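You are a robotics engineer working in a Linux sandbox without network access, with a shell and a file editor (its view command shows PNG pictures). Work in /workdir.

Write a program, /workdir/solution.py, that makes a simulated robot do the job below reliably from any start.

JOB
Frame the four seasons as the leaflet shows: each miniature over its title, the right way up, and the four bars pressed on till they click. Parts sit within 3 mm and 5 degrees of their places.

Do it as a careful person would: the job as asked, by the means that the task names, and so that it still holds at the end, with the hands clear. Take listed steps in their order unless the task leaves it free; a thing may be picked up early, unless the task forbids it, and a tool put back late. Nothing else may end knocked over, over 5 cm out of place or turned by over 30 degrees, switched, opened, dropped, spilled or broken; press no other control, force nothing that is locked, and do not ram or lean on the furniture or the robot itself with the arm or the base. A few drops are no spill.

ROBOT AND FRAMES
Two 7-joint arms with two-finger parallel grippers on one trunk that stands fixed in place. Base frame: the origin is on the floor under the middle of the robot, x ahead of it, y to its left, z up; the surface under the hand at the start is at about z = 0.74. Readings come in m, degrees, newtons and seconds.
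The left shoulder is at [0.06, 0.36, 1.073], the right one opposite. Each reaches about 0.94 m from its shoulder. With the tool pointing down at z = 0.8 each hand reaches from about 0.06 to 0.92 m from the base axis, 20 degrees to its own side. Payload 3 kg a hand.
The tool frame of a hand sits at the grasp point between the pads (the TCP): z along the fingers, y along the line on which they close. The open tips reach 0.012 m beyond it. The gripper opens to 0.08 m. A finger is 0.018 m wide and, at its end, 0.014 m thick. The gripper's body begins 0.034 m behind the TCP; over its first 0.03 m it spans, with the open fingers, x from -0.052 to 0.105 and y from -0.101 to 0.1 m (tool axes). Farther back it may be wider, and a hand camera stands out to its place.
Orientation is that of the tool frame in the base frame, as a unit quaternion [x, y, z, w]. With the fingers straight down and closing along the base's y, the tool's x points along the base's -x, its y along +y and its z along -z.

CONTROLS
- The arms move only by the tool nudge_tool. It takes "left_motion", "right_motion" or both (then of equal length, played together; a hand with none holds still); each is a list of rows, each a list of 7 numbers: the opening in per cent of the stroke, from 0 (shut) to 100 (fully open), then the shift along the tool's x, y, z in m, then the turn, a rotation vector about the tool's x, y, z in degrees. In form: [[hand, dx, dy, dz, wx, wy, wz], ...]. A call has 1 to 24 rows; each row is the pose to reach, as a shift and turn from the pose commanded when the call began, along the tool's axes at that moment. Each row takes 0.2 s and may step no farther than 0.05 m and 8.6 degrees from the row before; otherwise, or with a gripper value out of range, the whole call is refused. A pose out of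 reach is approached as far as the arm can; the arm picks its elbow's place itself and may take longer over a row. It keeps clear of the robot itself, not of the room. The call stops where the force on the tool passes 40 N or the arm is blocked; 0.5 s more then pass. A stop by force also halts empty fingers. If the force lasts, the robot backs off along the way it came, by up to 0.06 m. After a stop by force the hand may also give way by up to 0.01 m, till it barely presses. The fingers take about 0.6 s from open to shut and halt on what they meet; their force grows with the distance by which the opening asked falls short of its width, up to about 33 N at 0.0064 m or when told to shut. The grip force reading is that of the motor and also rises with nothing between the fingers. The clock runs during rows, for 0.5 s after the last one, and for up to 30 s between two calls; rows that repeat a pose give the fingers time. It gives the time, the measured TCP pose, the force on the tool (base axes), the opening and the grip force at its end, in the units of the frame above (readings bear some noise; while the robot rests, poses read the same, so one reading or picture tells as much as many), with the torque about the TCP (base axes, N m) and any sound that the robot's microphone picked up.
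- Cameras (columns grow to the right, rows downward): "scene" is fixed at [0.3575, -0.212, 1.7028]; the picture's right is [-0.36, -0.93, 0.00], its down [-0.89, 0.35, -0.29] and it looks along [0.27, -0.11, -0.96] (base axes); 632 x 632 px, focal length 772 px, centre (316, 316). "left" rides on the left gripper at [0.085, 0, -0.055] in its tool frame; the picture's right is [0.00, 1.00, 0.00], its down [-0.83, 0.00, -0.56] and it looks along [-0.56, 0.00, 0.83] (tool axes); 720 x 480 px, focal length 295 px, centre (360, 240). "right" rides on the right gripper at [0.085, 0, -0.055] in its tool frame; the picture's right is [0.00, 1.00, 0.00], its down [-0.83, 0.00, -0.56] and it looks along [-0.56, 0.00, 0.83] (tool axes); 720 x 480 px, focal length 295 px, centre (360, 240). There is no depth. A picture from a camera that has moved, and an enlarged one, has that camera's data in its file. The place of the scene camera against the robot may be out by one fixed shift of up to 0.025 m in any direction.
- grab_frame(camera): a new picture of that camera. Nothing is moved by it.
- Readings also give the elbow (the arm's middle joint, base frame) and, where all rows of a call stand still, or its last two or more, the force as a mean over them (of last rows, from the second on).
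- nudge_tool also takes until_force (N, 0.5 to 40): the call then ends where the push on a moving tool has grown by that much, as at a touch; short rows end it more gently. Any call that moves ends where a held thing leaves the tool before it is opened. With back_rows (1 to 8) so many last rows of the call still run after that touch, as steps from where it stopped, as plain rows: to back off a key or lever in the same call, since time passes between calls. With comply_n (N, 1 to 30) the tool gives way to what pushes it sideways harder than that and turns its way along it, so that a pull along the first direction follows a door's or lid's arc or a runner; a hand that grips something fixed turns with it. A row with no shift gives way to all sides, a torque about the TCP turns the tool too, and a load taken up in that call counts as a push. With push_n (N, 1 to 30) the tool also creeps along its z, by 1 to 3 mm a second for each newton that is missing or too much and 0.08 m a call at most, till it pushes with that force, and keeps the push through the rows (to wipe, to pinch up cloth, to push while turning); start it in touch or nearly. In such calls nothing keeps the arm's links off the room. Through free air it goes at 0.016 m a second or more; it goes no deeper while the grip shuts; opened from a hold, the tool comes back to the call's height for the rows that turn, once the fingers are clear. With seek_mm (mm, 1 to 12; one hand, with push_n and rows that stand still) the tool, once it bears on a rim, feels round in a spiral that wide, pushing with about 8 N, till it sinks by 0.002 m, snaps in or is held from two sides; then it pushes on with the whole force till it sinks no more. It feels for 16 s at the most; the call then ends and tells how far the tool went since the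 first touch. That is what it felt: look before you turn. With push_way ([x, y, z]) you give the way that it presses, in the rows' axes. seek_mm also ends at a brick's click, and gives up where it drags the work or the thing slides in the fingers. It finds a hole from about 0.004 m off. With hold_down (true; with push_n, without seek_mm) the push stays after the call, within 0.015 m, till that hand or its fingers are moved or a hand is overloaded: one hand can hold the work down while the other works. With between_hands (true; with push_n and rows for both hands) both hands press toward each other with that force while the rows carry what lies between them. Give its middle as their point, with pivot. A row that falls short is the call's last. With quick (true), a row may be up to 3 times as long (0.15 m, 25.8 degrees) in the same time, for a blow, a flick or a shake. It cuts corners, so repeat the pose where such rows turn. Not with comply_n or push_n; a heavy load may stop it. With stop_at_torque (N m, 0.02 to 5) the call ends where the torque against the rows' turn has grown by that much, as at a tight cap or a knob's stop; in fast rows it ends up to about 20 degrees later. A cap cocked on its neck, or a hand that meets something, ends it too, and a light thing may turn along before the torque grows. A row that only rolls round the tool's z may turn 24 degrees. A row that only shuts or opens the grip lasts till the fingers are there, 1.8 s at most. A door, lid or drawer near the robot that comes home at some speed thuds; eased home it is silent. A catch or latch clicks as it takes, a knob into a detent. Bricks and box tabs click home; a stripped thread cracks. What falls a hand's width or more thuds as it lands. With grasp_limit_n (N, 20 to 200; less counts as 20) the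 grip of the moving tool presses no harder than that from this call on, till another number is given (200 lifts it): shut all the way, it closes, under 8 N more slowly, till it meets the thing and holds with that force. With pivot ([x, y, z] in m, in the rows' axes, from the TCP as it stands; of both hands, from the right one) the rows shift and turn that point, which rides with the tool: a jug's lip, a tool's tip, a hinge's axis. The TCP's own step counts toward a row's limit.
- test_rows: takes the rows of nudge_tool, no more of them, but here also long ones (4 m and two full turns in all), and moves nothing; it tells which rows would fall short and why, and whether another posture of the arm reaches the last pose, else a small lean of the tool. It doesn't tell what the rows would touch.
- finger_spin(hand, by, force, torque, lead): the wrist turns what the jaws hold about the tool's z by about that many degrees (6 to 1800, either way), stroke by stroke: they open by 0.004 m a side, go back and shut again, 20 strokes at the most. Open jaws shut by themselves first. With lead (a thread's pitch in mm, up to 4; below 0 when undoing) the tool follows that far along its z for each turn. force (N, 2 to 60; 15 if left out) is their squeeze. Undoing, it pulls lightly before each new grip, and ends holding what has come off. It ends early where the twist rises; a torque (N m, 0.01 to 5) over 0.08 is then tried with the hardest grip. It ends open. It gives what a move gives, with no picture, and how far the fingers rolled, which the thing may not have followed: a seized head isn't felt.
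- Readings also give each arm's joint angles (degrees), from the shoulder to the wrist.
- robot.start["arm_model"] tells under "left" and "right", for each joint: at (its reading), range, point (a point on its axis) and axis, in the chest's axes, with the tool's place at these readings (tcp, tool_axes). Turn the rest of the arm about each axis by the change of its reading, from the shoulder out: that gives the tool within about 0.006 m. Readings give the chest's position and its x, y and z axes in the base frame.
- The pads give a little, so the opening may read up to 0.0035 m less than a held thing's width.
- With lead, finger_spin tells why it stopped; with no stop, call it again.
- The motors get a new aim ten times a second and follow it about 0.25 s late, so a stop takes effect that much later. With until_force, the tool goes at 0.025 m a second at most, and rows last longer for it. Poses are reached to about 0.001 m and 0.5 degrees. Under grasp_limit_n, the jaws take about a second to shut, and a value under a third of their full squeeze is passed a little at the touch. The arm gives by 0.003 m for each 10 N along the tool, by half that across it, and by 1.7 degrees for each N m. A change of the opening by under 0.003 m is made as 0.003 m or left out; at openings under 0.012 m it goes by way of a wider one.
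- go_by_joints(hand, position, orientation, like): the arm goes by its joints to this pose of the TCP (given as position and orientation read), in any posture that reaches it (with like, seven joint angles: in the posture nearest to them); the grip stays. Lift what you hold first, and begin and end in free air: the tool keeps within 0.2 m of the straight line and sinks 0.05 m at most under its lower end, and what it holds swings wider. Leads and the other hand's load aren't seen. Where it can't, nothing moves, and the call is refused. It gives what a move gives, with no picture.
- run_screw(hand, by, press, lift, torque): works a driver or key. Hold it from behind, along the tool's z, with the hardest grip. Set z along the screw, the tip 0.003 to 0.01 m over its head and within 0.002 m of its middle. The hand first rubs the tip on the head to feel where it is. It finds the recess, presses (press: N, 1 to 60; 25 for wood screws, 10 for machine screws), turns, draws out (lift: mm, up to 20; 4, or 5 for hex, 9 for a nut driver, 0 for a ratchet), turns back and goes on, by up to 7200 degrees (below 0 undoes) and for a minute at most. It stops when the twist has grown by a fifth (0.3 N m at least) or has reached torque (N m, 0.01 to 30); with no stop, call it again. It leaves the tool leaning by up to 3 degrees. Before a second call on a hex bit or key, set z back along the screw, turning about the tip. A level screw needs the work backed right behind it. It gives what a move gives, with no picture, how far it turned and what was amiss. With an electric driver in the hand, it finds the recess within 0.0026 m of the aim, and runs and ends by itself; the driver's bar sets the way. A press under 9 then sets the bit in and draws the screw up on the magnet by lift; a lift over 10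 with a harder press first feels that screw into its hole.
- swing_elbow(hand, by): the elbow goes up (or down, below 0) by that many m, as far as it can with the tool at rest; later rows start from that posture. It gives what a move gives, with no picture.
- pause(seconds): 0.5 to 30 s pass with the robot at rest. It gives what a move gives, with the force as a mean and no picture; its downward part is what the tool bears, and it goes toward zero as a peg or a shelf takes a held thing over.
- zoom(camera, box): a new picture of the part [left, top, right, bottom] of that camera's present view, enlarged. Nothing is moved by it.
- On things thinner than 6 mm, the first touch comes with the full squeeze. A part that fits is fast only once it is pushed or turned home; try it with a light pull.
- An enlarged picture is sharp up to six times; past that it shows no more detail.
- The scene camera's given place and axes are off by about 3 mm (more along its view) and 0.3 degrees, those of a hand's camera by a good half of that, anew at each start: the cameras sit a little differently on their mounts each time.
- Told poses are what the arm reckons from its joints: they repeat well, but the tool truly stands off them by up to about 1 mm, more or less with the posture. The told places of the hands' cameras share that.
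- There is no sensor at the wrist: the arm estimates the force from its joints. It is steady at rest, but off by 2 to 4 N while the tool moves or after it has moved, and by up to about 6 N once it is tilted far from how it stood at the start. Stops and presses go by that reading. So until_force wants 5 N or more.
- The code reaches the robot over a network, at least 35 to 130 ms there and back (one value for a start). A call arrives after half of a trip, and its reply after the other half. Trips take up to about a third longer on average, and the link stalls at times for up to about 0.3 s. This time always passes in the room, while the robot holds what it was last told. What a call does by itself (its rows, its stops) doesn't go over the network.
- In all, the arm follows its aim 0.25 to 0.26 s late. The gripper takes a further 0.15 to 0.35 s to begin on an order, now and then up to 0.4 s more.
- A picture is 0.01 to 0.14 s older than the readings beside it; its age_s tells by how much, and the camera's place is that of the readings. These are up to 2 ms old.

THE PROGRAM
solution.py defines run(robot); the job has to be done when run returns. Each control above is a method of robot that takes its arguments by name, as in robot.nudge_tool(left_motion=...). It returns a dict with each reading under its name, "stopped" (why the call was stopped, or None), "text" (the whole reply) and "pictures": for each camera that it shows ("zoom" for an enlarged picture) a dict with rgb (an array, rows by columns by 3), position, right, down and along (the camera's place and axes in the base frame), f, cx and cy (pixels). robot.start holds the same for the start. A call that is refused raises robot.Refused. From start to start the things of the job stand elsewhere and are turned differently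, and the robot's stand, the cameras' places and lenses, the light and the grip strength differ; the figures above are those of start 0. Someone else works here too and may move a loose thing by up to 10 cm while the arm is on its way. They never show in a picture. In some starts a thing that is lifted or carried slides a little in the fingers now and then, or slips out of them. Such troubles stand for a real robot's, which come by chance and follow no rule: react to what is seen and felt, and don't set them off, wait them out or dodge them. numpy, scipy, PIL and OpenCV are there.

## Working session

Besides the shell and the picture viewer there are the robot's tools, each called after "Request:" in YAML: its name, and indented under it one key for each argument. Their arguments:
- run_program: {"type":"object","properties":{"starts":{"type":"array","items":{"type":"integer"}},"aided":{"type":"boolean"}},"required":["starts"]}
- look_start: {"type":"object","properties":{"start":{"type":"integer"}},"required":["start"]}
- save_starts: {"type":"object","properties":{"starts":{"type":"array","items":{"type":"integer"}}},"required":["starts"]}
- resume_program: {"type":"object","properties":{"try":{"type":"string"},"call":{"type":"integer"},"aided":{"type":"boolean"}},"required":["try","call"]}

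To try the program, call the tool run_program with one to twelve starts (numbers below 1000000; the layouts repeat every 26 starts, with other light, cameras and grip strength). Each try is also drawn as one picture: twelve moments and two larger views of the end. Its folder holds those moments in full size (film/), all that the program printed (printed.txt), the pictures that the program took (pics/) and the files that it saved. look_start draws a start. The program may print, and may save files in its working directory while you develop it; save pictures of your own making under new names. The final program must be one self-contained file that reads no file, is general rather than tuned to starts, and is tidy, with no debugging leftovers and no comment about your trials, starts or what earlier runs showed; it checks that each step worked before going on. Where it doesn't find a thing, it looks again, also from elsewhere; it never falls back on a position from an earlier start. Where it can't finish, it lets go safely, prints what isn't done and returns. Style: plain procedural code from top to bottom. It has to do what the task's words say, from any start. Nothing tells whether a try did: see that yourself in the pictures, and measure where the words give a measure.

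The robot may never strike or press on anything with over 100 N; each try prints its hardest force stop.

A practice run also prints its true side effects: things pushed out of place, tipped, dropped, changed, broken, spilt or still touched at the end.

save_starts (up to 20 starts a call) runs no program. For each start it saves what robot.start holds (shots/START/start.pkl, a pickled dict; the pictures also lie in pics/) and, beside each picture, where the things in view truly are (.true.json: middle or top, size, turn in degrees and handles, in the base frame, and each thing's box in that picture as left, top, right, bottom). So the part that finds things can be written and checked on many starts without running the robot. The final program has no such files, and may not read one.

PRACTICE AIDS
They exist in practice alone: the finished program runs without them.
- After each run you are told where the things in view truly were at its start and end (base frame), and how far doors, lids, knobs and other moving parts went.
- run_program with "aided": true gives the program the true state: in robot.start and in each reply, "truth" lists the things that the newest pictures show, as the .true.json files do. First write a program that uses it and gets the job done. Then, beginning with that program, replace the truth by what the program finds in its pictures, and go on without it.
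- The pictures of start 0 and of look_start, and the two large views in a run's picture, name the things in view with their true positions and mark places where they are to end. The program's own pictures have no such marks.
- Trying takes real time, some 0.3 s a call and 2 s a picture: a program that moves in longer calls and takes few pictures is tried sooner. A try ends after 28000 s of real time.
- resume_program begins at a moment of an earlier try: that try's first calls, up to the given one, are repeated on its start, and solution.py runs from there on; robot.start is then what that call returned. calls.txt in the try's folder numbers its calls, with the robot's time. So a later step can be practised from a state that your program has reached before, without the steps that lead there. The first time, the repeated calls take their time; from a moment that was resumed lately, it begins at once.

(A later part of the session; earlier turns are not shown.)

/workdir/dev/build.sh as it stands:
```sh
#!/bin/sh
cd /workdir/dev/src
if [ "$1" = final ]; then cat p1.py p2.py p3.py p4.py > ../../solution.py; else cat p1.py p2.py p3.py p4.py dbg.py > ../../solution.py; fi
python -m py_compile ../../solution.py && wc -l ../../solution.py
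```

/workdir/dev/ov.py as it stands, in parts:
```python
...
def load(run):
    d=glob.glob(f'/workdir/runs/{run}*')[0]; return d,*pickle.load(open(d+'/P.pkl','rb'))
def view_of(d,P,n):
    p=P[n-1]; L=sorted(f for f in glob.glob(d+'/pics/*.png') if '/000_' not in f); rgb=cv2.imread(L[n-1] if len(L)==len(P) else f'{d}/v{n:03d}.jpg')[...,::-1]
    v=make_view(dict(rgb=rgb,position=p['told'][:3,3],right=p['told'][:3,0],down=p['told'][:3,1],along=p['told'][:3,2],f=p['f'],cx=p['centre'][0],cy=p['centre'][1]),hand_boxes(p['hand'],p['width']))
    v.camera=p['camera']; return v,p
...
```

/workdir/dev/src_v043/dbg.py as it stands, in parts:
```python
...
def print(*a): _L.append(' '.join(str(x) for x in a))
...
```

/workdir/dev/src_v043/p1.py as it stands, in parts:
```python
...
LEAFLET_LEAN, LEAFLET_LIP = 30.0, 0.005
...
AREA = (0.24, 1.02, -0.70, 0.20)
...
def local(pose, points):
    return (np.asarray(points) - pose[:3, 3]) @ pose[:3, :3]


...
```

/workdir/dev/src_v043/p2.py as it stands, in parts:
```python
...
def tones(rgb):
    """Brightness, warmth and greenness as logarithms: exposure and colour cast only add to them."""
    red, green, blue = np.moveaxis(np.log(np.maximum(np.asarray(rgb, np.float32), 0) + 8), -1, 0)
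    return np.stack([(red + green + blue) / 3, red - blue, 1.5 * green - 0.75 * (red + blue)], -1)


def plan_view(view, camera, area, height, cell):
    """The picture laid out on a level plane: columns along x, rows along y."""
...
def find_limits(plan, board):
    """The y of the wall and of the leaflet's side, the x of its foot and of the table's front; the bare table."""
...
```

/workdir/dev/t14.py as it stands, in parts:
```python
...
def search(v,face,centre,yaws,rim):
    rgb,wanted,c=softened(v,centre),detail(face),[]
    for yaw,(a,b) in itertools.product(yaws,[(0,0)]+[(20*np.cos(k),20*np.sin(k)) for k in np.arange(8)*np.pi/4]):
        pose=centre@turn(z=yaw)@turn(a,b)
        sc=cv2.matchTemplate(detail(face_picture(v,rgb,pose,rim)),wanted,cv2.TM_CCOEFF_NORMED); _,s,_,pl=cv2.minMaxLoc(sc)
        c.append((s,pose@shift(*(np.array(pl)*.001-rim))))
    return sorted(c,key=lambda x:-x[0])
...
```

```bash
cd /workdir; cat dev/src/dbg.py; cat dev/t4.py; cat dev/t8.py; cat dev/ov.py; cat dev/ed.py; cat dev/resume.sh dev/sum.sh
```

```text
# ---- debug tail
import time as _t
_print, _L = print, []
def print(*a): _L.append(' '.join(str(x) for x in a))
np.set_printoptions(precision=2, suppress=True, linewidth=160)
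_fit, _send, _look, _N, _W, _ff, _mg = fit, send, look, [0, 0], [], fit_face, measure_grip
tilt_of = lambda P: angle_between(P[:3, 2], np.array([0, 0, 1.]))
_K = (1e3, 1e3, 1e3, 1, 1, 1)
def _who():
    import sys
    f = sys._getframe(2)
    while f.f_code.co_name in ('fit_part', '<genexpr>'): f = f.f_back
    return f.f_code.co_name
def fit(view, marks, guess, spread, boxes, reach):
    import sys
    pose, q = _fit(view, marks, guess, spread, boxes, reach)
    who = sys._getframe(1).f_code.co_name
    d = untwist(between(guess, pose)) * _K
    if who not in ('sight_miniatures', 'calibrate', 'fit_board', 'fit_bar', 'finish', 'fit_lean') or (q < 0.75 and who not in ('fit_bar', 'fit_lean')): print(f'  fit {who} pic{_N[1]} q={q:.2f} d={d}')
    if who != 'fit_bar': _N.append((_N[1], who, view.camera, pose, guess, marks.astype("f4"), boxes))
    return pose, q
def fit_face(view, face, frame, offset, spread, *starts):
    import sys
    pose, q = _ff(view, face, frame, offset, spread, *starts)
    who = _who()
    if who == 'seek_face': return pose, q
    if who not in ('measure_grip', 'check_windows', 'sight_miniatures') or .5 < q < .85: print(f'  face {who} pic{_N[1]} q={q:.2f} d={untwist(between(frame, pose)) * _K}')
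    if who != 'measure_grip': _N.append((_N[1], who, view.camera, pose @ offset, frame @ offset, part_marks('summer').astype("f4"), []))
    return pose, q
_fb = fit_bar
def fit_bar(view, kind, frame, offset, spread, boxes, reach, *a):
    import sys
    pose, q = _fb(view, kind, frame, offset, spread, boxes, reach, *a)
    who = _who()
    if who == 'triangulate' and spread is not TRIANGULATED: return pose, q
    if who not in ('measure_grip', 'sight_bars', 'inspect') or (q < .7 and who == 'sight_bars'): print(f'  bar {who} pic{_N[1]} q={q:.2f} d={untwist(between(frame, pose)) * _K}')
    if who not in ('measure_grip', 'inspect'): _N.append((_N[1], who, view.camera, pose @ offset, frame @ offset, part_marks(kind).astype("f4"), boxes))
    return pose, q
def measure_grip(world, **k):
    g = world.grip
    try: _mg(world, **k)
    finally:
        k = world.held.kind; v = _V[0]
        q = settle(v, part_marks(k), world.hand @ world.grip, np.full(6, 1e-6), [], .0007)[1]
        print(f'  grip {k} pic{_N[1]} edge q={q:.2f} w={world.width} d={untwist(world.grip @ np.linalg.inv(g)) * _K}')
        _N.append((_N[1], 'grip', v.camera, world.hand @ world.grip, world.hand @ g, part_marks(k).astype("f4"), []))
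_V, _E = [None], [1, 0, 0]
_te = tuck_elbow
def tuck_elbow(world):
    q = world.joints; _te(world); _E[2] += 1
    print(f'  tuck {q.round().astype(int)} -> {world.joints.round().astype(int)} room {elbow_room(world, q):.3f} -> {elbow_room(world, world.joints):.3f} z {world.hand[2, 3]:.3f}')
def send(world, poses, **options):
    r = _send(world, poses, **options); _N[0] += 1
    if not _W: _W.append(world)
    _E[0] = min(_E[0], elbow_room(world, world.joints)); _E[1] = max(_E[1], abs(world.joints[2]))
    snd = [l for l in r['text'].split('\n') if not l.startswith(('left', 'right', 'chest', 'time'))]
    snd = [l for l in snd if not l.startswith(('stop', 'hardest'))]
    if 'passed its limit' in str(r['stopped']) or 'blocked' in str(r['stopped']) or any('snap' not in l for l in snd): import sys; print('! t', r['time_s'], sys._getframe(1).f_code.co_name, sys._getframe(2).f_code.co_name, str(r['stopped'])[:70], snd)
    if r['stopped'] or snd: print(f"  t={r['time_s']} {str(r['stopped'])[11:75]} {snd} F={r['right_ft_force']} w={world.width}")
    return r
_P = []
def look(world, box=None):
    v = _V[0] = _look(world, box); _N[1] += 1
    cv2.imwrite(f'v{_N[1]:03d}.jpg', v.rgb[..., ::-1].astype('u1'), [1, 95])
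    _P.append(dict(told=v.told, camera=v.camera, f=v.f, centre=v.centre, hand=world.hand, width=world.width, board=world.board, grip=world.grip,
                   held=world.held and world.held.kind, filled=dict(world.filled), loose=[(p.kind, p.pose) for p in world.loose], table=world.table))
    return v
def _wrap(name, show):
    f = globals()[name]
    def g(*a, **k):
        t = _t.process_time()
        try: r = f(*a, **k)
        except Trouble as e: print(f'{name} TROUBLE {e}'); raise
        print(f'{name} [{_t.process_time() - t:.1f}s]', show(r, *a)); return r
    globals()[name] = g
_p = lambda P: f'({P[0,3]:.3f},{P[1,3]:.3f},{P[2,3]:.4f},{yaw_of(P):.0f})'
_wrap('survey', lambda r, w, *a: f'board {_p(w.board)} wall {w.wall:.3f} side {w.side:.3f} foot {w.foot:.3f} front {w.front:.3f} clutter {w.clutter.n} ' + ' '.join(p.kind[:3] + _p(p.pose) for p in w.loose))
_wrap('inspect', lambda r, w, p, e: f'{p.kind} found {r} sure {p.sure} propped {p.propped} {_p(p.pose)} tilt {tilt_of(p.pose):.1f} pic{_N[1]}')
_wrap('calibrate', lambda r, w: f'mount {untwist(w.mount) * (1e3, 1e3, 1e3, 1, 1, 1)} table {w.table:.4f}')
_wrap('next_move', lambda r, w, *a: f'seat {a[0]} {r[0].kind} {r[1] and Rotation.from_matrix((r[1].pose @ DOWN)[:3, :3]).as_euler("ZYX", degrees=True)} place {None if r[2] is None else _p(r[2])}')
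_wrap('pick', lambda r, w, p, g: f'{p.kind} w={w.width} stance {stance_of(w.hand)} grip {untwist(w.grip @ g.squared) * (1e3, 1e3, 1e3, 1, 1, 1)}')
_wrap('seek_face', lambda r, v, f, pt: f'{pt} q={r[1]:.2f} {_p(r[0])} tilt {tilt_of(r[0]):.0f}')
_wrap('dragging_hand', lambda r, w, p, s: f'{p.kind} {_p(p.pose)} slide {s[:2, 3] * 1e3} stance {stance_of(r)}')
_se, _lo = seat_error, lower
def seat_error(world, seat, pose):
    import sys
    e = _se(world, seat, pose); who = sys._getframe(1).f_code.co_name
    if who == 'line_up': print('  ERR', e * _K)
    if who == 'lies_in_seat' and sys._getframe(2).f_code.co_name == 'finish': print('SEATED', e * _K)
    return e
def lower(world, seat, h):
    r = _lo(world, seat, h); print('  LOW', _se(world, seat, world.hand @ world.grip) * _K, round(r * 1e3, 1)); return r
_DROP, _follow = [], follow
def follow(world, stances, step, *a):
    if _DROP and a and world.held:
        share = _DROP.pop(0)
        if share:
            poses = sweep(stances, step); n = max(int(share * len(poses)), 2)
            while n > 21: send(world, poses[:20]); poses = poses[20:]; n -= 20
            rows = rows_for(world.hand, (poses + poses[-1:] * 3)[:n + 3], 0)
            for row in rows[n - 1:]: row[0] = min(100 * (world.span + 0.012) / STROKE, 100)
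            r = world.robot.nudge_tool(right_motion=rows); world.hand = pose_in(r, 'right'); send(world, [world.hand] * 8)
            print('DROP', world.held.kind, _p(world.hand @ world.grip), world.width)
            raise Trouble(f'dropped the {world.held.kind}')
    return _follow(world, stances, step, *a)
_ml = move_left
def move_left(world, goal, opening, *a):
    w = _ml(world, goal, opening, *a); r = _LAST[0]
    print(f"  left w={w} off={untwist(between(goal, pose_in(r, 'left'))) * _K} F={r['left_ft_force']} q={np.round(r['left_joint angles']).astype(int)}")
    return w
_C, _S, _LAST = [0], {}, [None]
class _Count:
    def __init__(self, robot): self._r = robot
    def __getattr__(self, name):
        a = getattr(self._r, name)
        if name in ('start', 'Refused'): return a
        def f(**k):
            r = _LAST[0] = a(**k); _C[0] += 1; return r
        return f
def _keep(name):
    f = globals()[name]
    def g(world, *a):
        import pickle
        _S[_C[0]] = name, a, pickle.dumps({k: v for k, v in vars(world).items() if k not in ('robot', 'frame')})
        print(f'@{_C[0]} {name}')
        return f(world, *a)
    globals()[name] = g
_keep('survey'); _keep('insert')
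_run = run
def _resume(robot, folder, call, extra):
    import pickle
    name, a, state = pickle.load(open(f'/workdir/runs/{folder}/S.pkl', 'rb'))[call]
    world = Record(robot=robot, frame=Record(rgb=np.zeros((480, 720, 3)), **pickle.load(open(f'/workdir/runs/{folder}/S.pkl', 'rb'))['frame']), **pickle.loads(state))
    _C[0] = call; _W.append(world)
    if not hasattr(world, 'last_seen'): world.last_seen = {k: seat_pose(world, i) for i, k in enumerate(SEASONS)}
    if not hasattr(world, 'caution'): world.caution = 0.0
    if not hasattr(world, 'side'): world.side = world.wall
    if not hasattr(world, 'left'): world.left = hand_pose(LEFT_REST)
    if not hasattr(world, 'arm'):
        world.arm = arm_model(pickle.load(open('/workdir/shots/8/start.pkl', 'rb')))
    world.joints = np.array(robot.start['right_joint angles']) if 'right_joint angles' in robot.start else world.joints
    if extra: return extra(world, *a)
    if name == 'insert':
        try: part = world.held; insert(world, *a); finish(world, *a, part)
        except Trouble as e: print(f'Looking again: {e}'); recover(world)
    work(world)
_RESUME = None
def run(robot):
    import pickle, traceback
    try: _resume(_Count(robot), *_RESUME) if _RESUME else _run(_Count(robot))
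    except Exception: print(traceback.format_exc()[-500:]); _print(traceback.format_exc()[-500:])
    _S['frame'] = dict(f=_W[0].frame.f, centre=_W[0].frame.centre); pickle.dump(_S, open('S.pkl', 'wb'))
    pickle.dump((_P, _N[2:]), open('P.pkl', 'wb')); pickle.dump(_W[0].faces, open('faces.pkl', 'wb'))
    open('log.txt', 'w').write('\n'.join(_L)); _print(*[l for l in _L if l.startswith(('Look', 'Not', 'The', '!'))][-8:], sep='\n')
    _print('END filled', list(_W[0].filled), 'elbow', np.round(_E, 3).tolist(), 'cpu', round(_t.process_time()))
exec(open('/workdir/dev/ov.py').read().split("if __name__")[0])
import os
def world_at(d,P,n):
    v,p=view_of(d,P,n)
    w=Record(table=p['table'],board=p['board'],filled=p['filled'],held=None,loose=[],faces={},last_seen={})
    find_board(w,v); plan=plan_view(v,v.camera,AREA,w.table,.002)
    w.wall,w.side,w.foot,w.front,bare=find_limits(plan,w.board); return w,v
if __name__=='__main__':
    d,P,F=load('040_start40')
    for n in (1,8,9,10):
        w,v=world_at(d,P,n)
        plan=plan_view(v,v.camera,AREA,w.table+.016,.0025)
        print(n,[(k[:3],round(s,2),m[:2].round(3).tolist()) for k,(s,m,y) in best_matches(plan,{k:miniature_pattern(k,.0025) for k in SEASONS},8,within_limits(w,plan)).items()])
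    d,P,F=load('040_start45'); w,v=world_at(d,P,22)
    plan=plan_view(v,v.camera,AREA,w.table+.024,.001)
    print([(m[:2].round(3).tolist(),round(y),round(l,3)) for m,y,l in find_stripes(plan,within_limits(w,plan,.008))])
    light=cv2.GaussianBlur(np.log(plan.rgb[...,:2].mean(-1).clip(0)+8),(0,0),.7)
    ridge=cv2.morphologyEx(light,cv2.MORPH_TOPHAT,cv2.getStructuringElement(cv2.MORPH_ELLIPSE,(13,13)))
    warmth=cv2.GaussianBlur(plan.tones[...,1],(0,0),1)-np.median(plan.tones[...,1])
    s=np.s_[610:700,220:420]
    cv2.imwrite('a.png',cv2.resize(np.hstack([plan.rgb[s][...,::-1],np.dstack([(warmth[s]>.15)*100,((ridge[s]>.25)&(warmth[s]>.15))*255,(ridge[s]>.25)*160])]).clip(0,255).astype('u1'),None,fx=3,fy=3,interpolation=0))
    d,P,F=load('040_start51'); w,v=world_at(d,P,83)
    plan=plan_view(v,v.camera,AREA,w.table+.018,.002); t=plan.tones-np.median(plan.tones[within_limits(w,plan)],axis=0)
    print(t[int((.7-.009)/.002),[int((x-.24)/.002) for x in(.55,.58,.61,.64,.67)]])
exec(open('/workdir/dev/ov.py').read().split("\nif __name__")[0])
def brownness(rgb):
    colour = tones(cv2.GaussianBlur(rgb, (0, 0), 1))
    table = np.median(colour[colour[..., 1] < np.quantile(colour[..., 1], 0.2)], axis=0)
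    brightness, warmth, greenness = np.moveaxis(colour - table, -1, 0)
    return brightness, warmth, greenness
if __name__=='__main__':
    ims=[]
    for a in sys.argv[1:]:
        run,n=a.split(','); d,P,F=load(run); v,p=view_of(d,P,int(n))
        b,w,g=brownness(v.rgb)
        m=np.dstack([(b<.3)*90+((b<.3)&(w>.3)&(g<.04))*165,((b<.3)&(w>.3)&(g<.04))*255,(w>.3)*90+((b<.3)&(w>.3)&(g<.04))*165])
        ims.append(np.hstack([cv2.resize(x.clip(0,255).astype('u1'),None,fx=.66,fy=.66,interpolation=cv2.INTER_AREA) for x in (v.rgb[...,::-1],m,np.dstack([128+g*400]*3))]))
    cv2.imwrite('/workdir/dev/a.png',np.vstack(ims))
import sys,pickle,glob
exec(''.join(open(f'/workdir/dev/src/p{k}.py').read() for k in (1,2,3,4)))
np.set_printoptions(precision=2,suppress=True,linewidth=160)
def load(run):
    d=glob.glob(f'/workdir/runs/{run}*')[0]; return d,*pickle.load(open(d+'/P.pkl','rb'))
def view_of(d,P,n):
    p=P[n-1]; L=sorted(f for f in glob.glob(d+'/pics/*.png') if '/000_' not in f); rgb=cv2.imread(L[n-1] if len(L)==len(P) else f'{d}/v{n:03d}.jpg')[...,::-1]
    v=make_view(dict(rgb=rgb,position=p['told'][:3,3],right=p['told'][:3,0],down=p['told'][:3,1],along=p['told'][:3,2],f=p['f'],cx=p['centre'][0],cy=p['centre'][1]),hand_boxes(p['hand'],p['width']))
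    v.camera=p['camera']; return v,p
def draw(im,v,marks,pose,boxes,k=1):
    e=find_edges(v,marks,pose,boxes,.0007)
    if not len(e[0]): return
    m=misses(v,v.camera,pose,e); pixel=np.linalg.norm(v.camera[:3,3]-pose[:3,3])/v.f
    for q,mm,st in zip(project(v,v.camera,placed(pose,e[0][:,:3])),m,e[3]):
        c=(0,255,0) if abs(mm)<max(.0004/pixel,.8) and st>2 else (0,255,255) if abs(mm)<max(.0004/pixel,.8) else (0,0,255)
        cv2.circle(im,(int((q[0]-.5)*16),int((q[1]-.5)*16)),20,c,-1,cv2.LINE_AA,4)
if __name__=='__main__':
    d,P,F=load(sys.argv[1]); ims=[]
    for n in map(int,sys.argv[2:]):
        v,p=view_of(d,P,n); im=v.rgb[...,::-1].astype('u1').copy()
        for k,who,cam,pose,guess,*rest in F:
            if k==n and rest: draw(im,v,rest[0],pose,rest[1])
        cv2.putText(im,str(n),(5,25),0,.8,(255,255,255),2); ims.append(im)
    if len(ims)%2: ims.append(ims[0]*0)
    cv2.imwrite('/workdir/dev/a.png',np.vstack([np.hstack(ims[k:k+2]) for k in range(0,len(ims),2)]))
def edit(p, *pairs):
    p='/workdir/dev/src/'+p+'.py'; s=open(p).read()
    for a,b in pairs:
        assert s.count(a)==1,(p,a,s.count(a))
        s=s.replace(a,b)
    open(p,'w').write(s)
def swap(p, start, end, new):
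    p='/workdir/dev/src/'+p+'.py'; s=open(p).read()
    i=s.index(start); j=s.index(end,i+1) if end else len(s)
    open(p,'w').write(s[:i]+new+s[j:])
#!/bin/sh
# usage: resume.sh FOLDER CALL [extra-file]
cd /workdir; dev/build.sh >/dev/null
if [ -n "$3" ]; then cat $3 >> solution.py; echo "_RESUME = ('$1', $2, _extra)" >> solution.py; else echo "_RESUME = ('$1', $2, None)" >> solution.py; fi
#!/bin/sh
# usage: sum.sh FOLDER [pattern]
grep -E "${2:-next_move|LOW|PRESS|SEATED|Looking|heard: [^s]|left the tool|Trace|Error}" /workdir/runs/$1/log.txt | sed 's/ (right hand): the force on the tool changed by as much as//; s/  */ /g' | cut -c1-${3:-150}
```

```bash
cd /workdir; dev/build.sh final; ls runs | tail -12; grep -nE "DROP|Looking|^pick|^survey" runs/044_start65/log.txt | cut -c1-220 | head -30
```

```text
1721 ../../solution.py
042_start63
043_start63
044_start64
044_start65
044_start66
044_start67
044_start68
044_start69
044_start70
044_start71
044_start72
044_start73
4:survey [6.8s] board (0.654,-0.185,0.7400,-95) wall -0.532 side -0.532 foot 0.937 front 0.348 clutter 1693 lon(0.837,-0.110,0.7400,92) lon(0.876,-0.209,0.7400,-90) sho(0.677,0.023,0.7400,-3) sho(0.719,-0.030,0.7400,-3) 
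10:survey [6.1s] board (0.653,-0.187,0.7401,-95) wall -0.534 side -0.534 foot 0.937 front 0.344 clutter 1720 lon(0.876,-0.210,0.7401,-90) lon(0.837,-0.111,0.7401,-88) sho(0.719,-0.032,0.7401,-4) sho(0.677,0.022,0.7401,-3
15:pick [0.6s] summer w=0.0672 stance [  0.82  -0.29   0.77 175.78  -0.07   0.07] grip [ 0.19 -0.1  -0.49 -0.    0.08  0.03]
17:DROP summer (0.690,-0.234,0.7855,-92) 0.0
18:Looking again: dropped the summer.
24:survey [8.3s] board (0.654,-0.187,0.7401,-95) wall -0.534 side -0.534 foot 0.937 front 0.346 clutter 1733 lon(0.838,-0.111,0.7401,92) lon(0.876,-0.211,0.7401,90) sho(0.677,0.022,0.7401,-3) sho(0.719,-0.032,0.7401,-4) 
28:pick [0.6s] summer w=0.0475 stance [  0.7   -0.24   0.79 -74.5   -4.73   0.41] grip [ 0.67 -0.85 -0.42 -4.59  0.31  0.25]
33:survey [6.6s] board (0.654,-0.187,0.7401,-95) wall -0.534 side -0.534 foot 0.937 front 0.348 clutter 1720 lon(0.838,-0.111,0.7401,-88) lon(0.876,-0.211,0.7401,-90) sho(0.677,0.022,0.7401,-3) sho(0.719,-0.032,0.7401,-4
37:pick [0.5s] summer w=0.047 stance [  0.8   -0.34   0.77 105.77  -0.12   0.24] grip [-0.68 -0.12  0.43  0.15 -0.   -0.  ]
50:survey [5.8s] board (0.653,-0.187,0.7401,-95) wall -0.534 side -0.534 foot 0.937 front 0.344 clutter 1722 lon(0.837,-0.111,0.7401,92) lon(0.876,-0.210,0.7401,90) sho(0.719,-0.031,0.7401,-4) sho(0.677,0.023,0.7401,-3) 
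55:pick [0.6s] spring w=0.0668 stance [   0.79   -0.47    0.77 -102.54  -16.6    -0.03] grip [ 0.44 -0.17 11.16  0.02  1.76  0.37]
57:Looking again: a move was stopped: stopped in row 16 (right hand): the held thing left the tool; the commanded pose is now the measured one.
87:survey [48.1s] board (0.653,-0.187,0.7401,-95) wall -0.534 side -0.534 foot 0.937 front 0.344 clutter 2597 lon(0.837,-0.111,0.7401,-88) lon(0.876,-0.210,0.7401,90) sho(0.719,-0.032,0.7401,-3) sho(0.677,0.022,0.7401,-3
89:Looking again: no spring is in sight.
118:survey [52.0s] board (0.654,-0.187,0.7401,-95) wall -0.534 side -0.490 foot 0.937 front 0.466 clutter 2278 lon(0.838,-0.111,0.7401,-88) sho(0.719,-0.032,0.7401,-3) lon(0.876,-0.210,0.7401,-90) sho(0.677,0.022,0.7401,
120:Looking again: no spring is in sight.
149:survey [44.7s] board (0.654,-0.187,0.7401,-95) wall -0.534 side -0.490 foot 0.937 front 0.462 clutter 2286 lon(0.876,-0.211,0.7401,90) lon(0.838,-0.111,0.7401,92) sho(0.719,-0.031,0.7401,-4) sho(0.677,0.022,0.7401,-3
151:Looking again: no spring is in sight.
179:survey [37.9s] board (0.653,-0.187,0.7401,-95) wall -0.534 side -0.498 foot 0.937 front 0.396 clutter 2681 lon(0.837,-0.111,0.7401,-88) lon(0.876,-0.211,0.7401,-90) sho(0.719,-0.032,0.7401,-4) sho(0.677,0.022,0.7401,
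181:Looking again: no spring is in sight.
209:survey [50.5s] board (0.653,-0.187,0.7401,-95) wall -0.534 side -0.498 foot 0.937 front 0.394 clutter 2673 lon(0.837,-0.112,0.7401,92) lon(0.875,-0.211,0.7401,90) sho(0.676,0.022,0.7401,-3) sho(0.718,-0.032,0.7401,-4
211:Looking again: no spring is in sight.
242:survey [57.5s] board (0.653,-0.187,0.7401,-95) wall -0.534 side -0.356 foot 0.869 front 0.338 clutter 1984 lon(0.837,-0.112,0.7401,92) sho(0.717,-0.032,0.7401,-3) sho(0.676,0.022,0.7401,-3) win(0.657,-0.424,0.7401,81
244:Looking again: no spring is in sight.
275:survey [52.9s] board (0.653,-0.187,0.7401,-95) wall -0.534 side -0.356 foot 0.868 front 0.338 clutter 1982 lon(0.837,-0.112,0.7401,-88) sho(0.676,0.022,0.7401,-3) sho(0.717,-0.032,0.7401,-3) win(0.657,-0.424,0.7401,8
277:Looking again: no spring is in sight.
306:survey [52.1s] board (0.653,-0.187,0.7401,-95) wall -0.534 side -0.534 foot 0.937 front 0.344 clutter 2614 lon(0.837,-0.111,0.7401,92) lon(0.876,-0.211,0.7401,90) sho(0.677,0.022,0.7401,-3) sho(0.719,-0.032,0.7401,-4
308:Looking again: no spring is in sight.
337:survey [50.4s] board (0.653,-0.187,0.7401,-95) wall -0.534 side -0.534 foot 0.937 front 0.344 clutter 2607 lon(0.837,-0.111,0.7401,-88) lon(0.876,-0.211,0.7401,-90) sho(0.719,-0.032,0.7401,-4) sho(0.677,0.022,0.7401,
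339:Looking again: no spring is in sight.
```

Request:
run_program:
  starts: [74,75]

```text
start 74: the program ran to its end; ended at 855 s after 429 calls; force stops 0; side effects: none; picture: runs/045_start74/film.png
truly, at the start (base frame, m): frame backboard middle [0.649, -0.181, 0.752], turned -175.0 degrees; autumn miniature middle [0.5, -0.358, 0.748], turned 58.0 degrees; winter miniature middle [0.612, -0.389, 0.748], turned -50.0 degrees; spring miniature middle [0.835, -0.364, 0.748], turned 19.0 degrees; summer miniature middle [0.815, -0.466, 0.748], turned -136.0 degrees; long frame bar middle [0.853, -0.19, 0.752], turned -90.0 degrees; short frame bar middle [0.767, -0.028, 0.752], turned -94.0 degrees; long frame bar middle [0.893, -0.121, 0.752], turned -90.0 degrees; short frame bar middle [0.693, 0.044, 0.752], turned -74.0 degrees; rinsing grid middle [0.665, 0.112, 0.767], turned 90.0 degrees; yellow rinsing cup middle [0.665, 0.195, 0.762], turned 90.0 degrees; rinsing grid middle [0.753, 0.112, 0.767], turned 90.0 degrees; blue rinsing cup middle [0.753, 0.195, 0.762], turned 90.0 degrees; rinsing grid middle [0.841, 0.112, 0.767], turned 90.0 degrees; red rinsing cup middle [0.841, 0.195, 0.762], turned 90.0 degrees; brush washer base middle [0.725, 0.35, 0.758], turned -90.0 degrees
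truly, at the end (base frame, m): frame backboard middle [0.65, -0.181, 0.752], turned -175.0 degrees; autumn miniature middle [0.69, -0.144, 0.762], turned -175.0 degrees; winter miniature middle [0.604, -0.152, 0.762], turned -175.0 degrees; spring miniature middle [0.696, -0.216, 0.762], turned -175.0 degrees; summer miniature middle [0.611, -0.224, 0.762], turned -175.0 degrees; long frame bar middle [0.642, -0.093, 0.766], turned 5.0 degrees; short frame bar middle [0.547, -0.19, 0.766], turned -175.0 degrees; long frame bar middle [0.658, -0.269, 0.766], turned -175.0 degrees; short frame bar middle [0.752, -0.172, 0.766], turned -175.0 degrees; yellow rinsing cup middle [0.665, 0.195, 0.762], turned 90.0 degrees
Looking again: a move was stopped: stopped in row 14 (right hand): the held thing left the tool; the commanded pose is now the measured one.
Looking again: a move was stopped: stopped in row 22 (right hand): the held thing left the tool; the commanded pose is now the measured one.
Looking again: a move was stopped: stopped in row 6 (right hand): the held thing left the tool; the commanded pose is now the measured one.
Looking again: a move was stopped: stopped in row 5 (right hand): the held thing left the tool; the commanded pose is now the measured one.
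The four seasons are framed.

start 75: the program ran to its end; ended at 1003 s after 515 calls; force stops 0; side effects: none; picture: runs/045_start75/film.png
truly, at the start (base frame, m): frame backboard middle [0.665, -0.226, 0.752], turned 0.0 degrees; autumn miniature middle [0.559, -0.429, 0.748], turned 1.0 degrees; winter miniature middle [0.649, -0.428, 0.748], turned 63.0 degrees; spring miniature middle [0.857, -0.282, 0.748], turned -93.0 degrees; summer miniature middle [0.826, -0.417, 0.748], turned -27.0 degrees; long frame bar middle [0.842, -0.12, 0.752], turned -76.0 degrees; short frame bar middle [0.704, -0.073, 0.752], turned -112.0 degrees; long frame bar middle [0.909, -0.21, 0.752], turned -89.0 degrees; short frame bar middle [0.655, 0.019, 0.752], turned 84.0 degrees; rinsing grid middle [0.665, 0.112, 0.767], turned 90.0 degrees; yellow rinsing cup middle [0.665, 0.195, 0.762], turned 90.0 degrees; rinsing grid middle [0.753, 0.112, 0.767], turned 90.0 degrees; blue rinsing cup middle [0.753, 0.195, 0.762], turned 90.0 degrees; rinsing grid middle [0.841, 0.112, 0.767], turned 90.0 degrees; red rinsing cup middle [0.841, 0.195, 0.762], turned 90.0 degrees
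truly, at the end (base frame, m): frame backboard middle [0.665, -0.227, 0.752], turned 0.0 degrees; autumn miniature middle [0.622, -0.259, 0.762], turned 0.0 degrees; winter miniature middle [0.707, -0.26, 0.762], turned 0.0 degrees; spring miniature middle [0.622, -0.188, 0.762], turned 0.0 degrees; summer miniature middle [0.708, -0.188, 0.762], turned 0.0 degrees; long frame bar middle [0.665, -0.315, 0.766], turned 180.0 degrees; short frame bar middle [0.562, -0.227, 0.766], turned 0.0 degrees; long frame bar middle [0.665, -0.139, 0.766], turned 180.0 degrees; short frame bar middle [0.768, -0.227, 0.766], turned 180.0 degrees; yellow rinsing cup middle [0.665, 0.195, 0.762], turned 90.0 degrees
Looking again: a move was stopped: stopped in row 12 (right hand): the held thing left the tool; the commanded pose is now the measured one.
Looking again: a move was stopped: stopped in row 7 (right hand): the held thing left the tool; the commanded pose is now the measured one.
The four seasons are framed.
```

```bash
cd /workdir; cat > dev/slips.py <<'E'
import glob,re
n=0;picks=0;big=[]
for f in sorted(glob.glob('runs/0[34]*/log.txt')):
    if int(f[5:8])<31: continue
    L=open(f).read().split('\n'); last=None; out=[]
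    for i,l in enumerate(L):
        m=re.match(r'  grip (.*) pic(\d+) edge q=(\S+) w=(\S+) d=\[(.*)\]',l)
        if m:
            d=[float(x) for x in m[5].split()]; last=(m[1],d)
            if abs(d[2])>3 or abs(d[0])>3 or abs(d[4])>4: out.append(f'slide {m[1][:6]} x{d[0]:.0f} z{d[2]:.0f} p{d[4]:.0f}')
        if l.startswith('pick ') and 'TROUBLE' not in l: picks+=1; out.append('|')
        if l.startswith('Looking again') and ('left the tool' in l or 'between the fingers' in l or 'shifted' in l): out.append('LOST '+(last[0][:6] if last else '')+' '+(re.search(r'row \d+',l) or [l[15:40]])[0]); n+=1
    if any(o!='|' for o in out): print(f[5:16],' '.join(out))
print(n,picks)
E
python dev/slips.py | cut -c1-330
```

```text
031_start17 | | | | slide winter x0 z-1 p4 | | | | | | | | | |
031_start21 | slide summer x-0 z5 p-0 | | LOST spring row 9 | | | | | | | |
031_start22 slide summer x-8 z2 p-0 | | | | | | | LOST long b row 8 | | | | | |
031_start24 | LOST summer row 10 | | | | LOST winter row 10 | | | | | | | | |
032_start18 | | | slide long b x-1 z1 p5 | | LOST short  row 4 |
033_start5/ | | | | | LOST short  row 5 |
034_start5/ LOST  row 7
036_start36 | | | | | slide summer x0 z7 p-1 | | | | | | | LOST summer row 6 | | LOST summer row 4 | | | | | | | | | | | | LOST summer row 12 | | | | | LOST summer row 6 | | | | LOST summer row 4 | | | | | | | LOST summer row 3 |
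036_start40 | slide summer x0 z5 p0 | LOST summer row 11 | | | | | | | | | | | | | | | | slide summer x0 z6 p-1 | | | | | slide summer x-0 z4 p0 | | | | | | | | | | | | | | | | | |
036_start50 | | | | | | | | | | | | | | | | LOST summer row 7 | | | | | | | | | | LOST summer row 10 | | | | | | LOST summer row 6 | | | | LOST summer row 5 | | | | LOST summer row 5 | | |
036_start51 | | | | slide summer x-0 z9 p0 | | | | LOST summer row 11 | slide summer x-3 z10 p14 | | | | | slide summer x0 z6 p-0 | slide summer x-0 z5 p-0 | | | slide summer x0 z4 p-0 | | | | slide summer x0 z4 p-0 | | | | | | | | | | | | | | | | | | | | |
038_start29 slide summer x8 z5 p-0 | | | | slide winter x-8 z2 p0 | | | | | | | | |
038_start30 | | | slide winter x-5 z1 p0 | | | | | | | | |
038_start31 | | | | | | | | slide long b x0 z-4 p1 | | | |
038_start33 | | | | | | | | | slide short  x-9 z1 p-0 | slide short  x9 z-0 p0 slide short  x-11 z2 p0 | LOST short  the short bar has shifted |
038_start35 slide summer x7 z3 p-0 | | | | | | slide autumn x0 z7 p-1 | LOST long b row 6 | | LOST fallen row 4 LOST fallen the fallen long bar is no LOST fallen the fallen long bar is no LOST fallen the fallen long bar is no
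038_start39 | | | | | | slide long b x0 z-3 p-1 | | | | | LOST long b row 9 | LOST fallen row 5 | | | | |
039_start35 | slide upturn x-0 z6 p0 | | | | | LOST short  row 6 | |
040_start40 slide summer x5 z3 p-0 | | | | | LOST winter row 11 | | | | | | | LOST short  row 17 | slide short  x0 z3 p-0 | | |
040_start41 | | slide spring x-3 z0 p0 | | | | | | | | |
040_start45 | | | | | slide autumn x0 z6 p-1 | slide long b x-1 z2 p5 | | | |
040_start47 | | | | | | LOST long b row 4 | | | | |
040_start48 slide summer x-8 z2 p0 | | | | | | | | | | |
040_start49 | | | | | | | slide autumn x0 z5 p-1 | | | | | |
040_start50 | LOST summer row 9 | | | | | | | | | |
040_start51 | slide summer x-1 z2 p5 | | | | | | slide autumn x0 z5 p-1 | | | | LOST short  row 5 | LOST fallen row 7 | | |
041_start53 | | | | | | | | LOST long b row 10 | | | |
041_start55 slide summer x14 z8 p-0 | | | slide winter x-7 z2 p0 | | slide winter x0 z6 p-0 | | | | LOST long b row 4 | | | | |
041_start56 | LOST summer row 9 slide summer x0 z8 p0 | | slide winter x-6 z1 p0 | | slide winter x0 z5 p0 | | | LOST long b row 6 | LOST long b row 8 | LOST long b row 11 | | | | | |
041_start57 | | | | | | | | | | slide long b x-0 z1 p5 | |
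041_start58 | LOST summer row 7 | | slide spring x-4 z1 p0 | | | LOST winter row 11 | | | | | | |
041_start60 slide summer x3 z0 p-0 | | | | | | | | | | |
041_start61 slide summer x7 z2 p0 | | | | | | | LOST autumn row 17 | | | | | |
041_start62 | | LOST spring row 6 | slide spring x0 z4 p-1 | | | | | | |
041_start63 | | | | | | | LOST long b row 10
042_start63 LOST  row 7
043_start63 | slide fallen x-1 z1 p7 | | |
044_start64 | LOST summer row 18 | | | | | | | | | | | LOST short  row 12 | slide short  x2 z-1 p-12 slide fallen x2 z-1 p4 | | | | | slide short  x0 z5 p2 | |
044_start65 | | | slide spring x0 z11 p2 | LOST spring row 16
044_start66 slide summer x6 z4 p1 | | | | | slide autumn x7 z-2 p-0 | | | | | | slide fallen x0 z-7 p0 | | | | | | | | |
044_start69 | | | | | | | | | | | | slide long b x0 z-3 p0 |
50 1118
```

```bash
cd /workdir; cat dev/t6.py dev/crop.py; for s in 68 71; do grep -nE "DROP|Looking|^survey|^@" runs/044_start$s/log.txt | cut -c1-130 | awk '/no long/{c++} c<2' | tail -8; done; grep -n "pic[0-9]*" runs/044_start68/log.txt | tail -2 | cut -c1-120
```

```text
exec(open('/workdir/dev/ov.py').read().split("\nif __name__")[0])
import re,time
def cases(pattern):
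    for f in sorted(glob.glob(f'/workdir/runs/{pattern}/log.txt')):
        run=f.split('/')[-2]; L=[l for l in open(f) if l.startswith('inspect') and ' bar found' in l and '[0.0s]' not in l]
        if not L: continue
        try: d,P,F=load(run)
        except Exception: continue
        for l in L:
            m=re.match(r'inspect \[.*?\] (.*) found (\w+) sure (\w+) propped (\w+) \((.*)\) tilt (.*) pic(\d+)',l)
            if not m: continue
            kind,n=m[1],int(m[7]); x,y,z,yaw=map(float,m[5].split(','))
            if kind not in SIZE: continue
            o=[k for k in range(1,n) if P[k-1]['hand'][2,3]>1.15]
            if not o: continue
            v,p=view_of(d,P,n); eye=P[o[-1]-1]['camera'][:3,3]
            pose=lying(x,y,z,yaw); ends=stripe_ends(kind,pose)
            ends=eye+(ends-eye)*((p['table']+SIZE[kind][2]-eye[2])/(ends-eye)[:,2:])
            w=Record(table=p['table'],board=p['board'],filled=p['filled'],held=None,loose=[],faces={})
            part=Record(kind=kind,pose=lying(*ends.mean(0)[:2],p['table'],yaw),sure=False,propped=False)
            yield run,n,m,w,v,part,eye
def outline(kind):
    size=SIZE[kind]
    s=np.vstack([rectangle(shift(z=size[2]),size-.0005,SIDE_HIDDEN,LESS_BROWN),rectangle(shift(),size-.0005,SIDE_SHOWN,LESS_BROWN)])
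    s=s[s[:,3]!=0]
    return s if kind in UPRIGHT else np.vstack([top_marks(shift(),kind),s])
if __name__=='__main__':
  for run,n,m,w,v,part,eye in cases(sys.argv[1]):
    if len(sys.argv)>2 and (part.kind in UPRIGHT)!=(sys.argv[2]=='f'): continue
    pose,q=triangulate(w,v,part,eye); h=SIZE[part.kind][2]; top=pose@shift(z=h)
    R=[fit(v,moved_marks(shift(z=-h),outline(part.kind)),top@turn(x=r),(1e-5,.0005,.0005,8,.3,.3),[],.002) for r in range(-60,61,15)]
    b=max(R,key=lambda r:r[1])
    print(run,n,part.kind,m[2],m[4],f'q {q:.2f} z {pose[2,3]-w.table:.4f}',np.array([r[1] for r in R]),untwist(between(top,b[0]))[3].round(),(b[0]@shift(z=-h/2))[:3,3].round(4).tolist())
import sys,cv2,numpy as np,glob
ims=[]
for a in sys.argv[1:]:
    run,n,*box=a.split(','); d=glob.glob(f'/workdir/runs/{run}*')[0]
    n=int(n); n=n if n>0 else len(glob.glob(d+'/v*.jpg'))+1+n
    im=cv2.imread(f'{d}/v{n:03d}.jpg')
    if box: x0,y0,x1,y1=map(int,box); im=im[y0:y1,x0:x1]
    k=min(720/im.shape[1],480/im.shape[0]); im=cv2.resize(im,None,fx=k,fy=k,interpolation=cv2.INTER_CUBIC)
    c=np.zeros((480,720,3),'u1'); c[:im.shape[0],:im.shape[1]]=im[:480,:720]; cv2.putText(c,f'{run[-2:]}:{n}',(5,25),0,.8,(255,255,255),2); ims.append(c)
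if len(ims)%2: ims.append(ims[0]*0)
cv2.imwrite('/workdir/dev/a.png',np.vstack([np.hstack(ims[k:k+2]) for k in range(0,len(ims),2)]))
162:survey [7.0s] board (0.634,-0.294,0.7401,13) wall -0.582 side -0.486 foot 0.879 front 0.346 clutter 3688 sho(0.606,-0.022,0.74
167:DROP long bar (0.837,-0.250,0.7846,-90) 0.0
168:Looking again: dropped the long bar.
169:@296 survey
171:survey [5.3s] board (0.634,-0.294,0.7401,13) wall -0.582 side -0.404 foot 0.851 front 0.348 clutter 6073 sho(0.606,-0.022,0.74
173:Looking again: no long bar is in sight.
174:@306 survey
175:survey [5.1s] board (0.634,-0.294,0.7401,13) wall -0.582 side -0.404 foot 0.852 front 0.462 clutter 5039 sho(0.673,-0.104,0.74
125:survey [4.2s] board (0.569,-0.226,0.7400,-12) wall -0.534 side -0.448 foot 0.833 front 0.344 clutter 2027 lon(0.808,-0.215,0.7
130:DROP long bar (0.756,-0.222,0.7840,91) 0.0
131:Looking again: dropped the long bar.
132:@226 survey
138:survey [8.1s] board (0.569,-0.226,0.7400,-12) wall -0.534 side -0.356 foot 0.811 front 0.342 clutter 5517 sho(0.560,-0.045,0.7
140:Looking again: no long bar is in sight.
141:@252 survey
142:survey [4.2s] board (0.569,-0.226,0.7400,-12) wall -0.532 side -0.354 foot 0.811 front 0.462 clutter 5240 sho(0.679,0.037,0.74
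199:  bar triangulate pic85 q=0.46 d=[-1.37 -0.19  0.04  0.03  0.01 -0.01]
200:inspect [2.5s] upturned long bar found False sure False propped False (0.276,-0.102,0.7401,90) tilt 0.0 pic85
```

```bash
cd /workdir; cat > dev/t9.py <<'E'
exec(open('/workdir/dev/ov.py').read().split("\nif __name__")[0])
import re
def overviews(P): return [k for k in range(1,len(P)+1) if P[k-1]['hand'][2,3]>1.15]
if __name__=='__main__':
    ims=[]
    for a in sys.argv[1:]:
        run,k=a.split(','); d,P,F=load(run); n=overviews(P)[int(k)]; v,p=view_of(d,P,n)
        plan=plan_view(v,v.camera,AREA,p['table'],.002)
        wall,side,foot,front,bare=find_limits(plan,p['board']); print(run,n,np.round([wall,side,foot,front],3))
        im=plan.rgb[...,::-1].clip(0,255).astype('u1').copy()
        e=cv2.morphologyEx(bare.astype('u1'),cv2.MORPH_GRADIENT,np.ones((2,2)))>0; im[e]=(0,255,0)
        im[:,int((foot-AREA[0])/.002)]=(0,0,255); im[int((side-AREA[2])/.002)]=(255,0,255)
        ims.append(im[::-1])
    cv2.imwrite('/workdir/dev/a.png',np.vstack([np.hstack(ims[k:k+3]) for k in range(0,len(ims),3)]))
E
python dev/t9.py 044_start68,1 044_start68,-12 044_start68,-13 044_start71,1 044_start71,-12 044_start69,-3
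```

```text
044_start68 8 [-0.58 -0.49  0.88  0.34]
044_start68 77 [-0.58 -0.4   0.85  0.35]
044_start68 73 [-0.58 -0.49  0.88  0.35]
044_start71 7 [-0.53 -0.45  0.83  0.34]
044_start71 59 [-0.53 -0.36  0.81  0.34]
044_start69 98 [-0.53 -0.47  0.88  0.67]
```

View /workdir/dev/a.png

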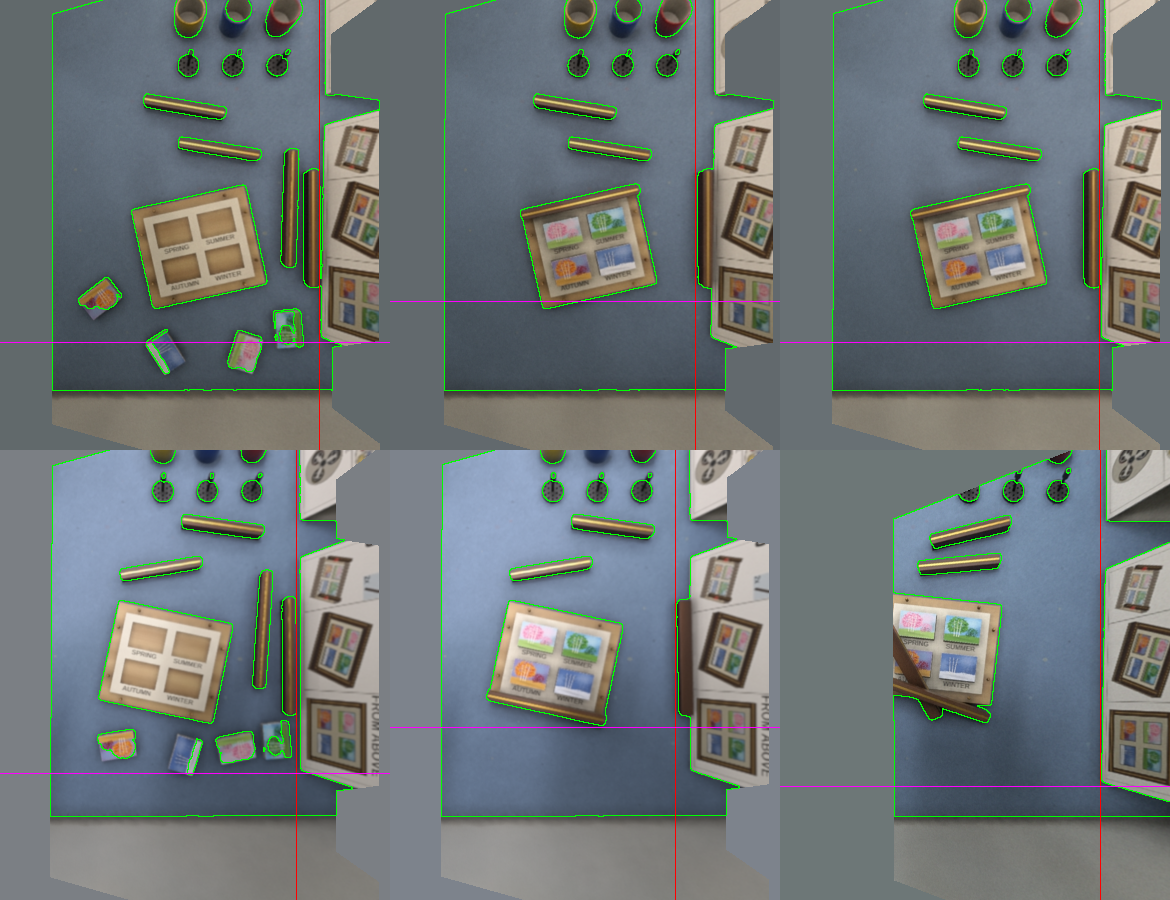

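```bash
cd /workdir; cat > dev/t10.py <<'E'
exec(open('/workdir/dev/t9.py').read().split("\nif __name__")[0])
def limits2(plan, board):
    warmth = cv2.GaussianBlur(plan.tones[..., 1], (0, 0), 1)
    on_board = local(board, plan.points)
    middle_strip = (abs(on_board[..., 0]) < 0.005) & (abs(on_board[..., 1]) < 0.06) & plan.seen
    table = np.quantile(warmth[plan.seen], 0.25)
    bare = (warmth < table + 0.4 * (np.median(warmth[middle_strip]) - table)) & plan.seen
    _, labels, stats, _ = cv2.connectedComponentsWithStats(bare.astype(np.uint8))
    bare &= stats[labels, cv2.CC_STAT_AREA] > 0.01 / plan.cell ** 2
    x, y = plan.points[..., 0], plan.points[..., 1]
    wall = np.median(np.where(bare, y, np.inf).min(0)[bare.sum(0) > 0.2 / plan.cell])
    across = (y[:, 0] > wall + 0.18) & (y[:, 0] < wall + 0.50)
    foot = np.quantile(np.where(bare, x, -np.inf).max(1)[across], 0.87) - LEAFLET_LIP
    side = y[bare & (x > foot + 0.02) & (y < wall + 0.18)].max(initial=wall)
    front = np.median(np.where(bare, x, np.inf).min(1)[across])
    return wall, side, foot, front, bare
for f in sorted(glob.glob('/workdir/runs/04[0-4]*/P.pkl')+glob.glob('/workdir/runs/038*/P.pkl')):
    run=f.split('/')[-2]; d,P,F=load(run); O=overviews(P); O=O[1::3]; out=[]; feet=[]
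    for n in O:
        v,p=view_of(d,P,n)
        if p['board'] is None: continue
        plan=plan_view(v,v.camera,AREA,p['table'],.002)
        a=np.array(find_limits(plan,p['board'])[:4]); b=np.array(limits2(plan,p['board'])[:4]); feet.append(round(b[2],3))
        if abs(a-b).max()>.0045: out.append((n,(1e3*(b-a)).round().astype(int).tolist()))
    if feet and (out or np.ptp(feet)>.005): print(run,min(feet),max(feet),out[:4])
E
time python dev/t10.py
```

```text
038_start33 0.897 0.939 []
038_start35 0.893 0.937 []
040_start40 0.893 0.935 []
041_start63 0.883 0.883 [(70, [0, -114, 2, 0])]
044_start65 0.893 0.939 [(33, [0, -178, 24, 0])]
044_start68 0.879 0.881 [(79, [0, -80, 27, 0]), (82, [0, -178, 27, 0]), (87, [0, -82, 27, 0]), (90, [0, -108, 28, 0])]
044_start71 0.833 0.833 [(62, [0, -90, 23, 0]), (65, [0, -178, 22, 0]), (68, [0, -92, 22, 0]), (71, [0, -96, 22, 0])]
real	0m53.749s
user	1m44.417s
sys	0m1.635s
```

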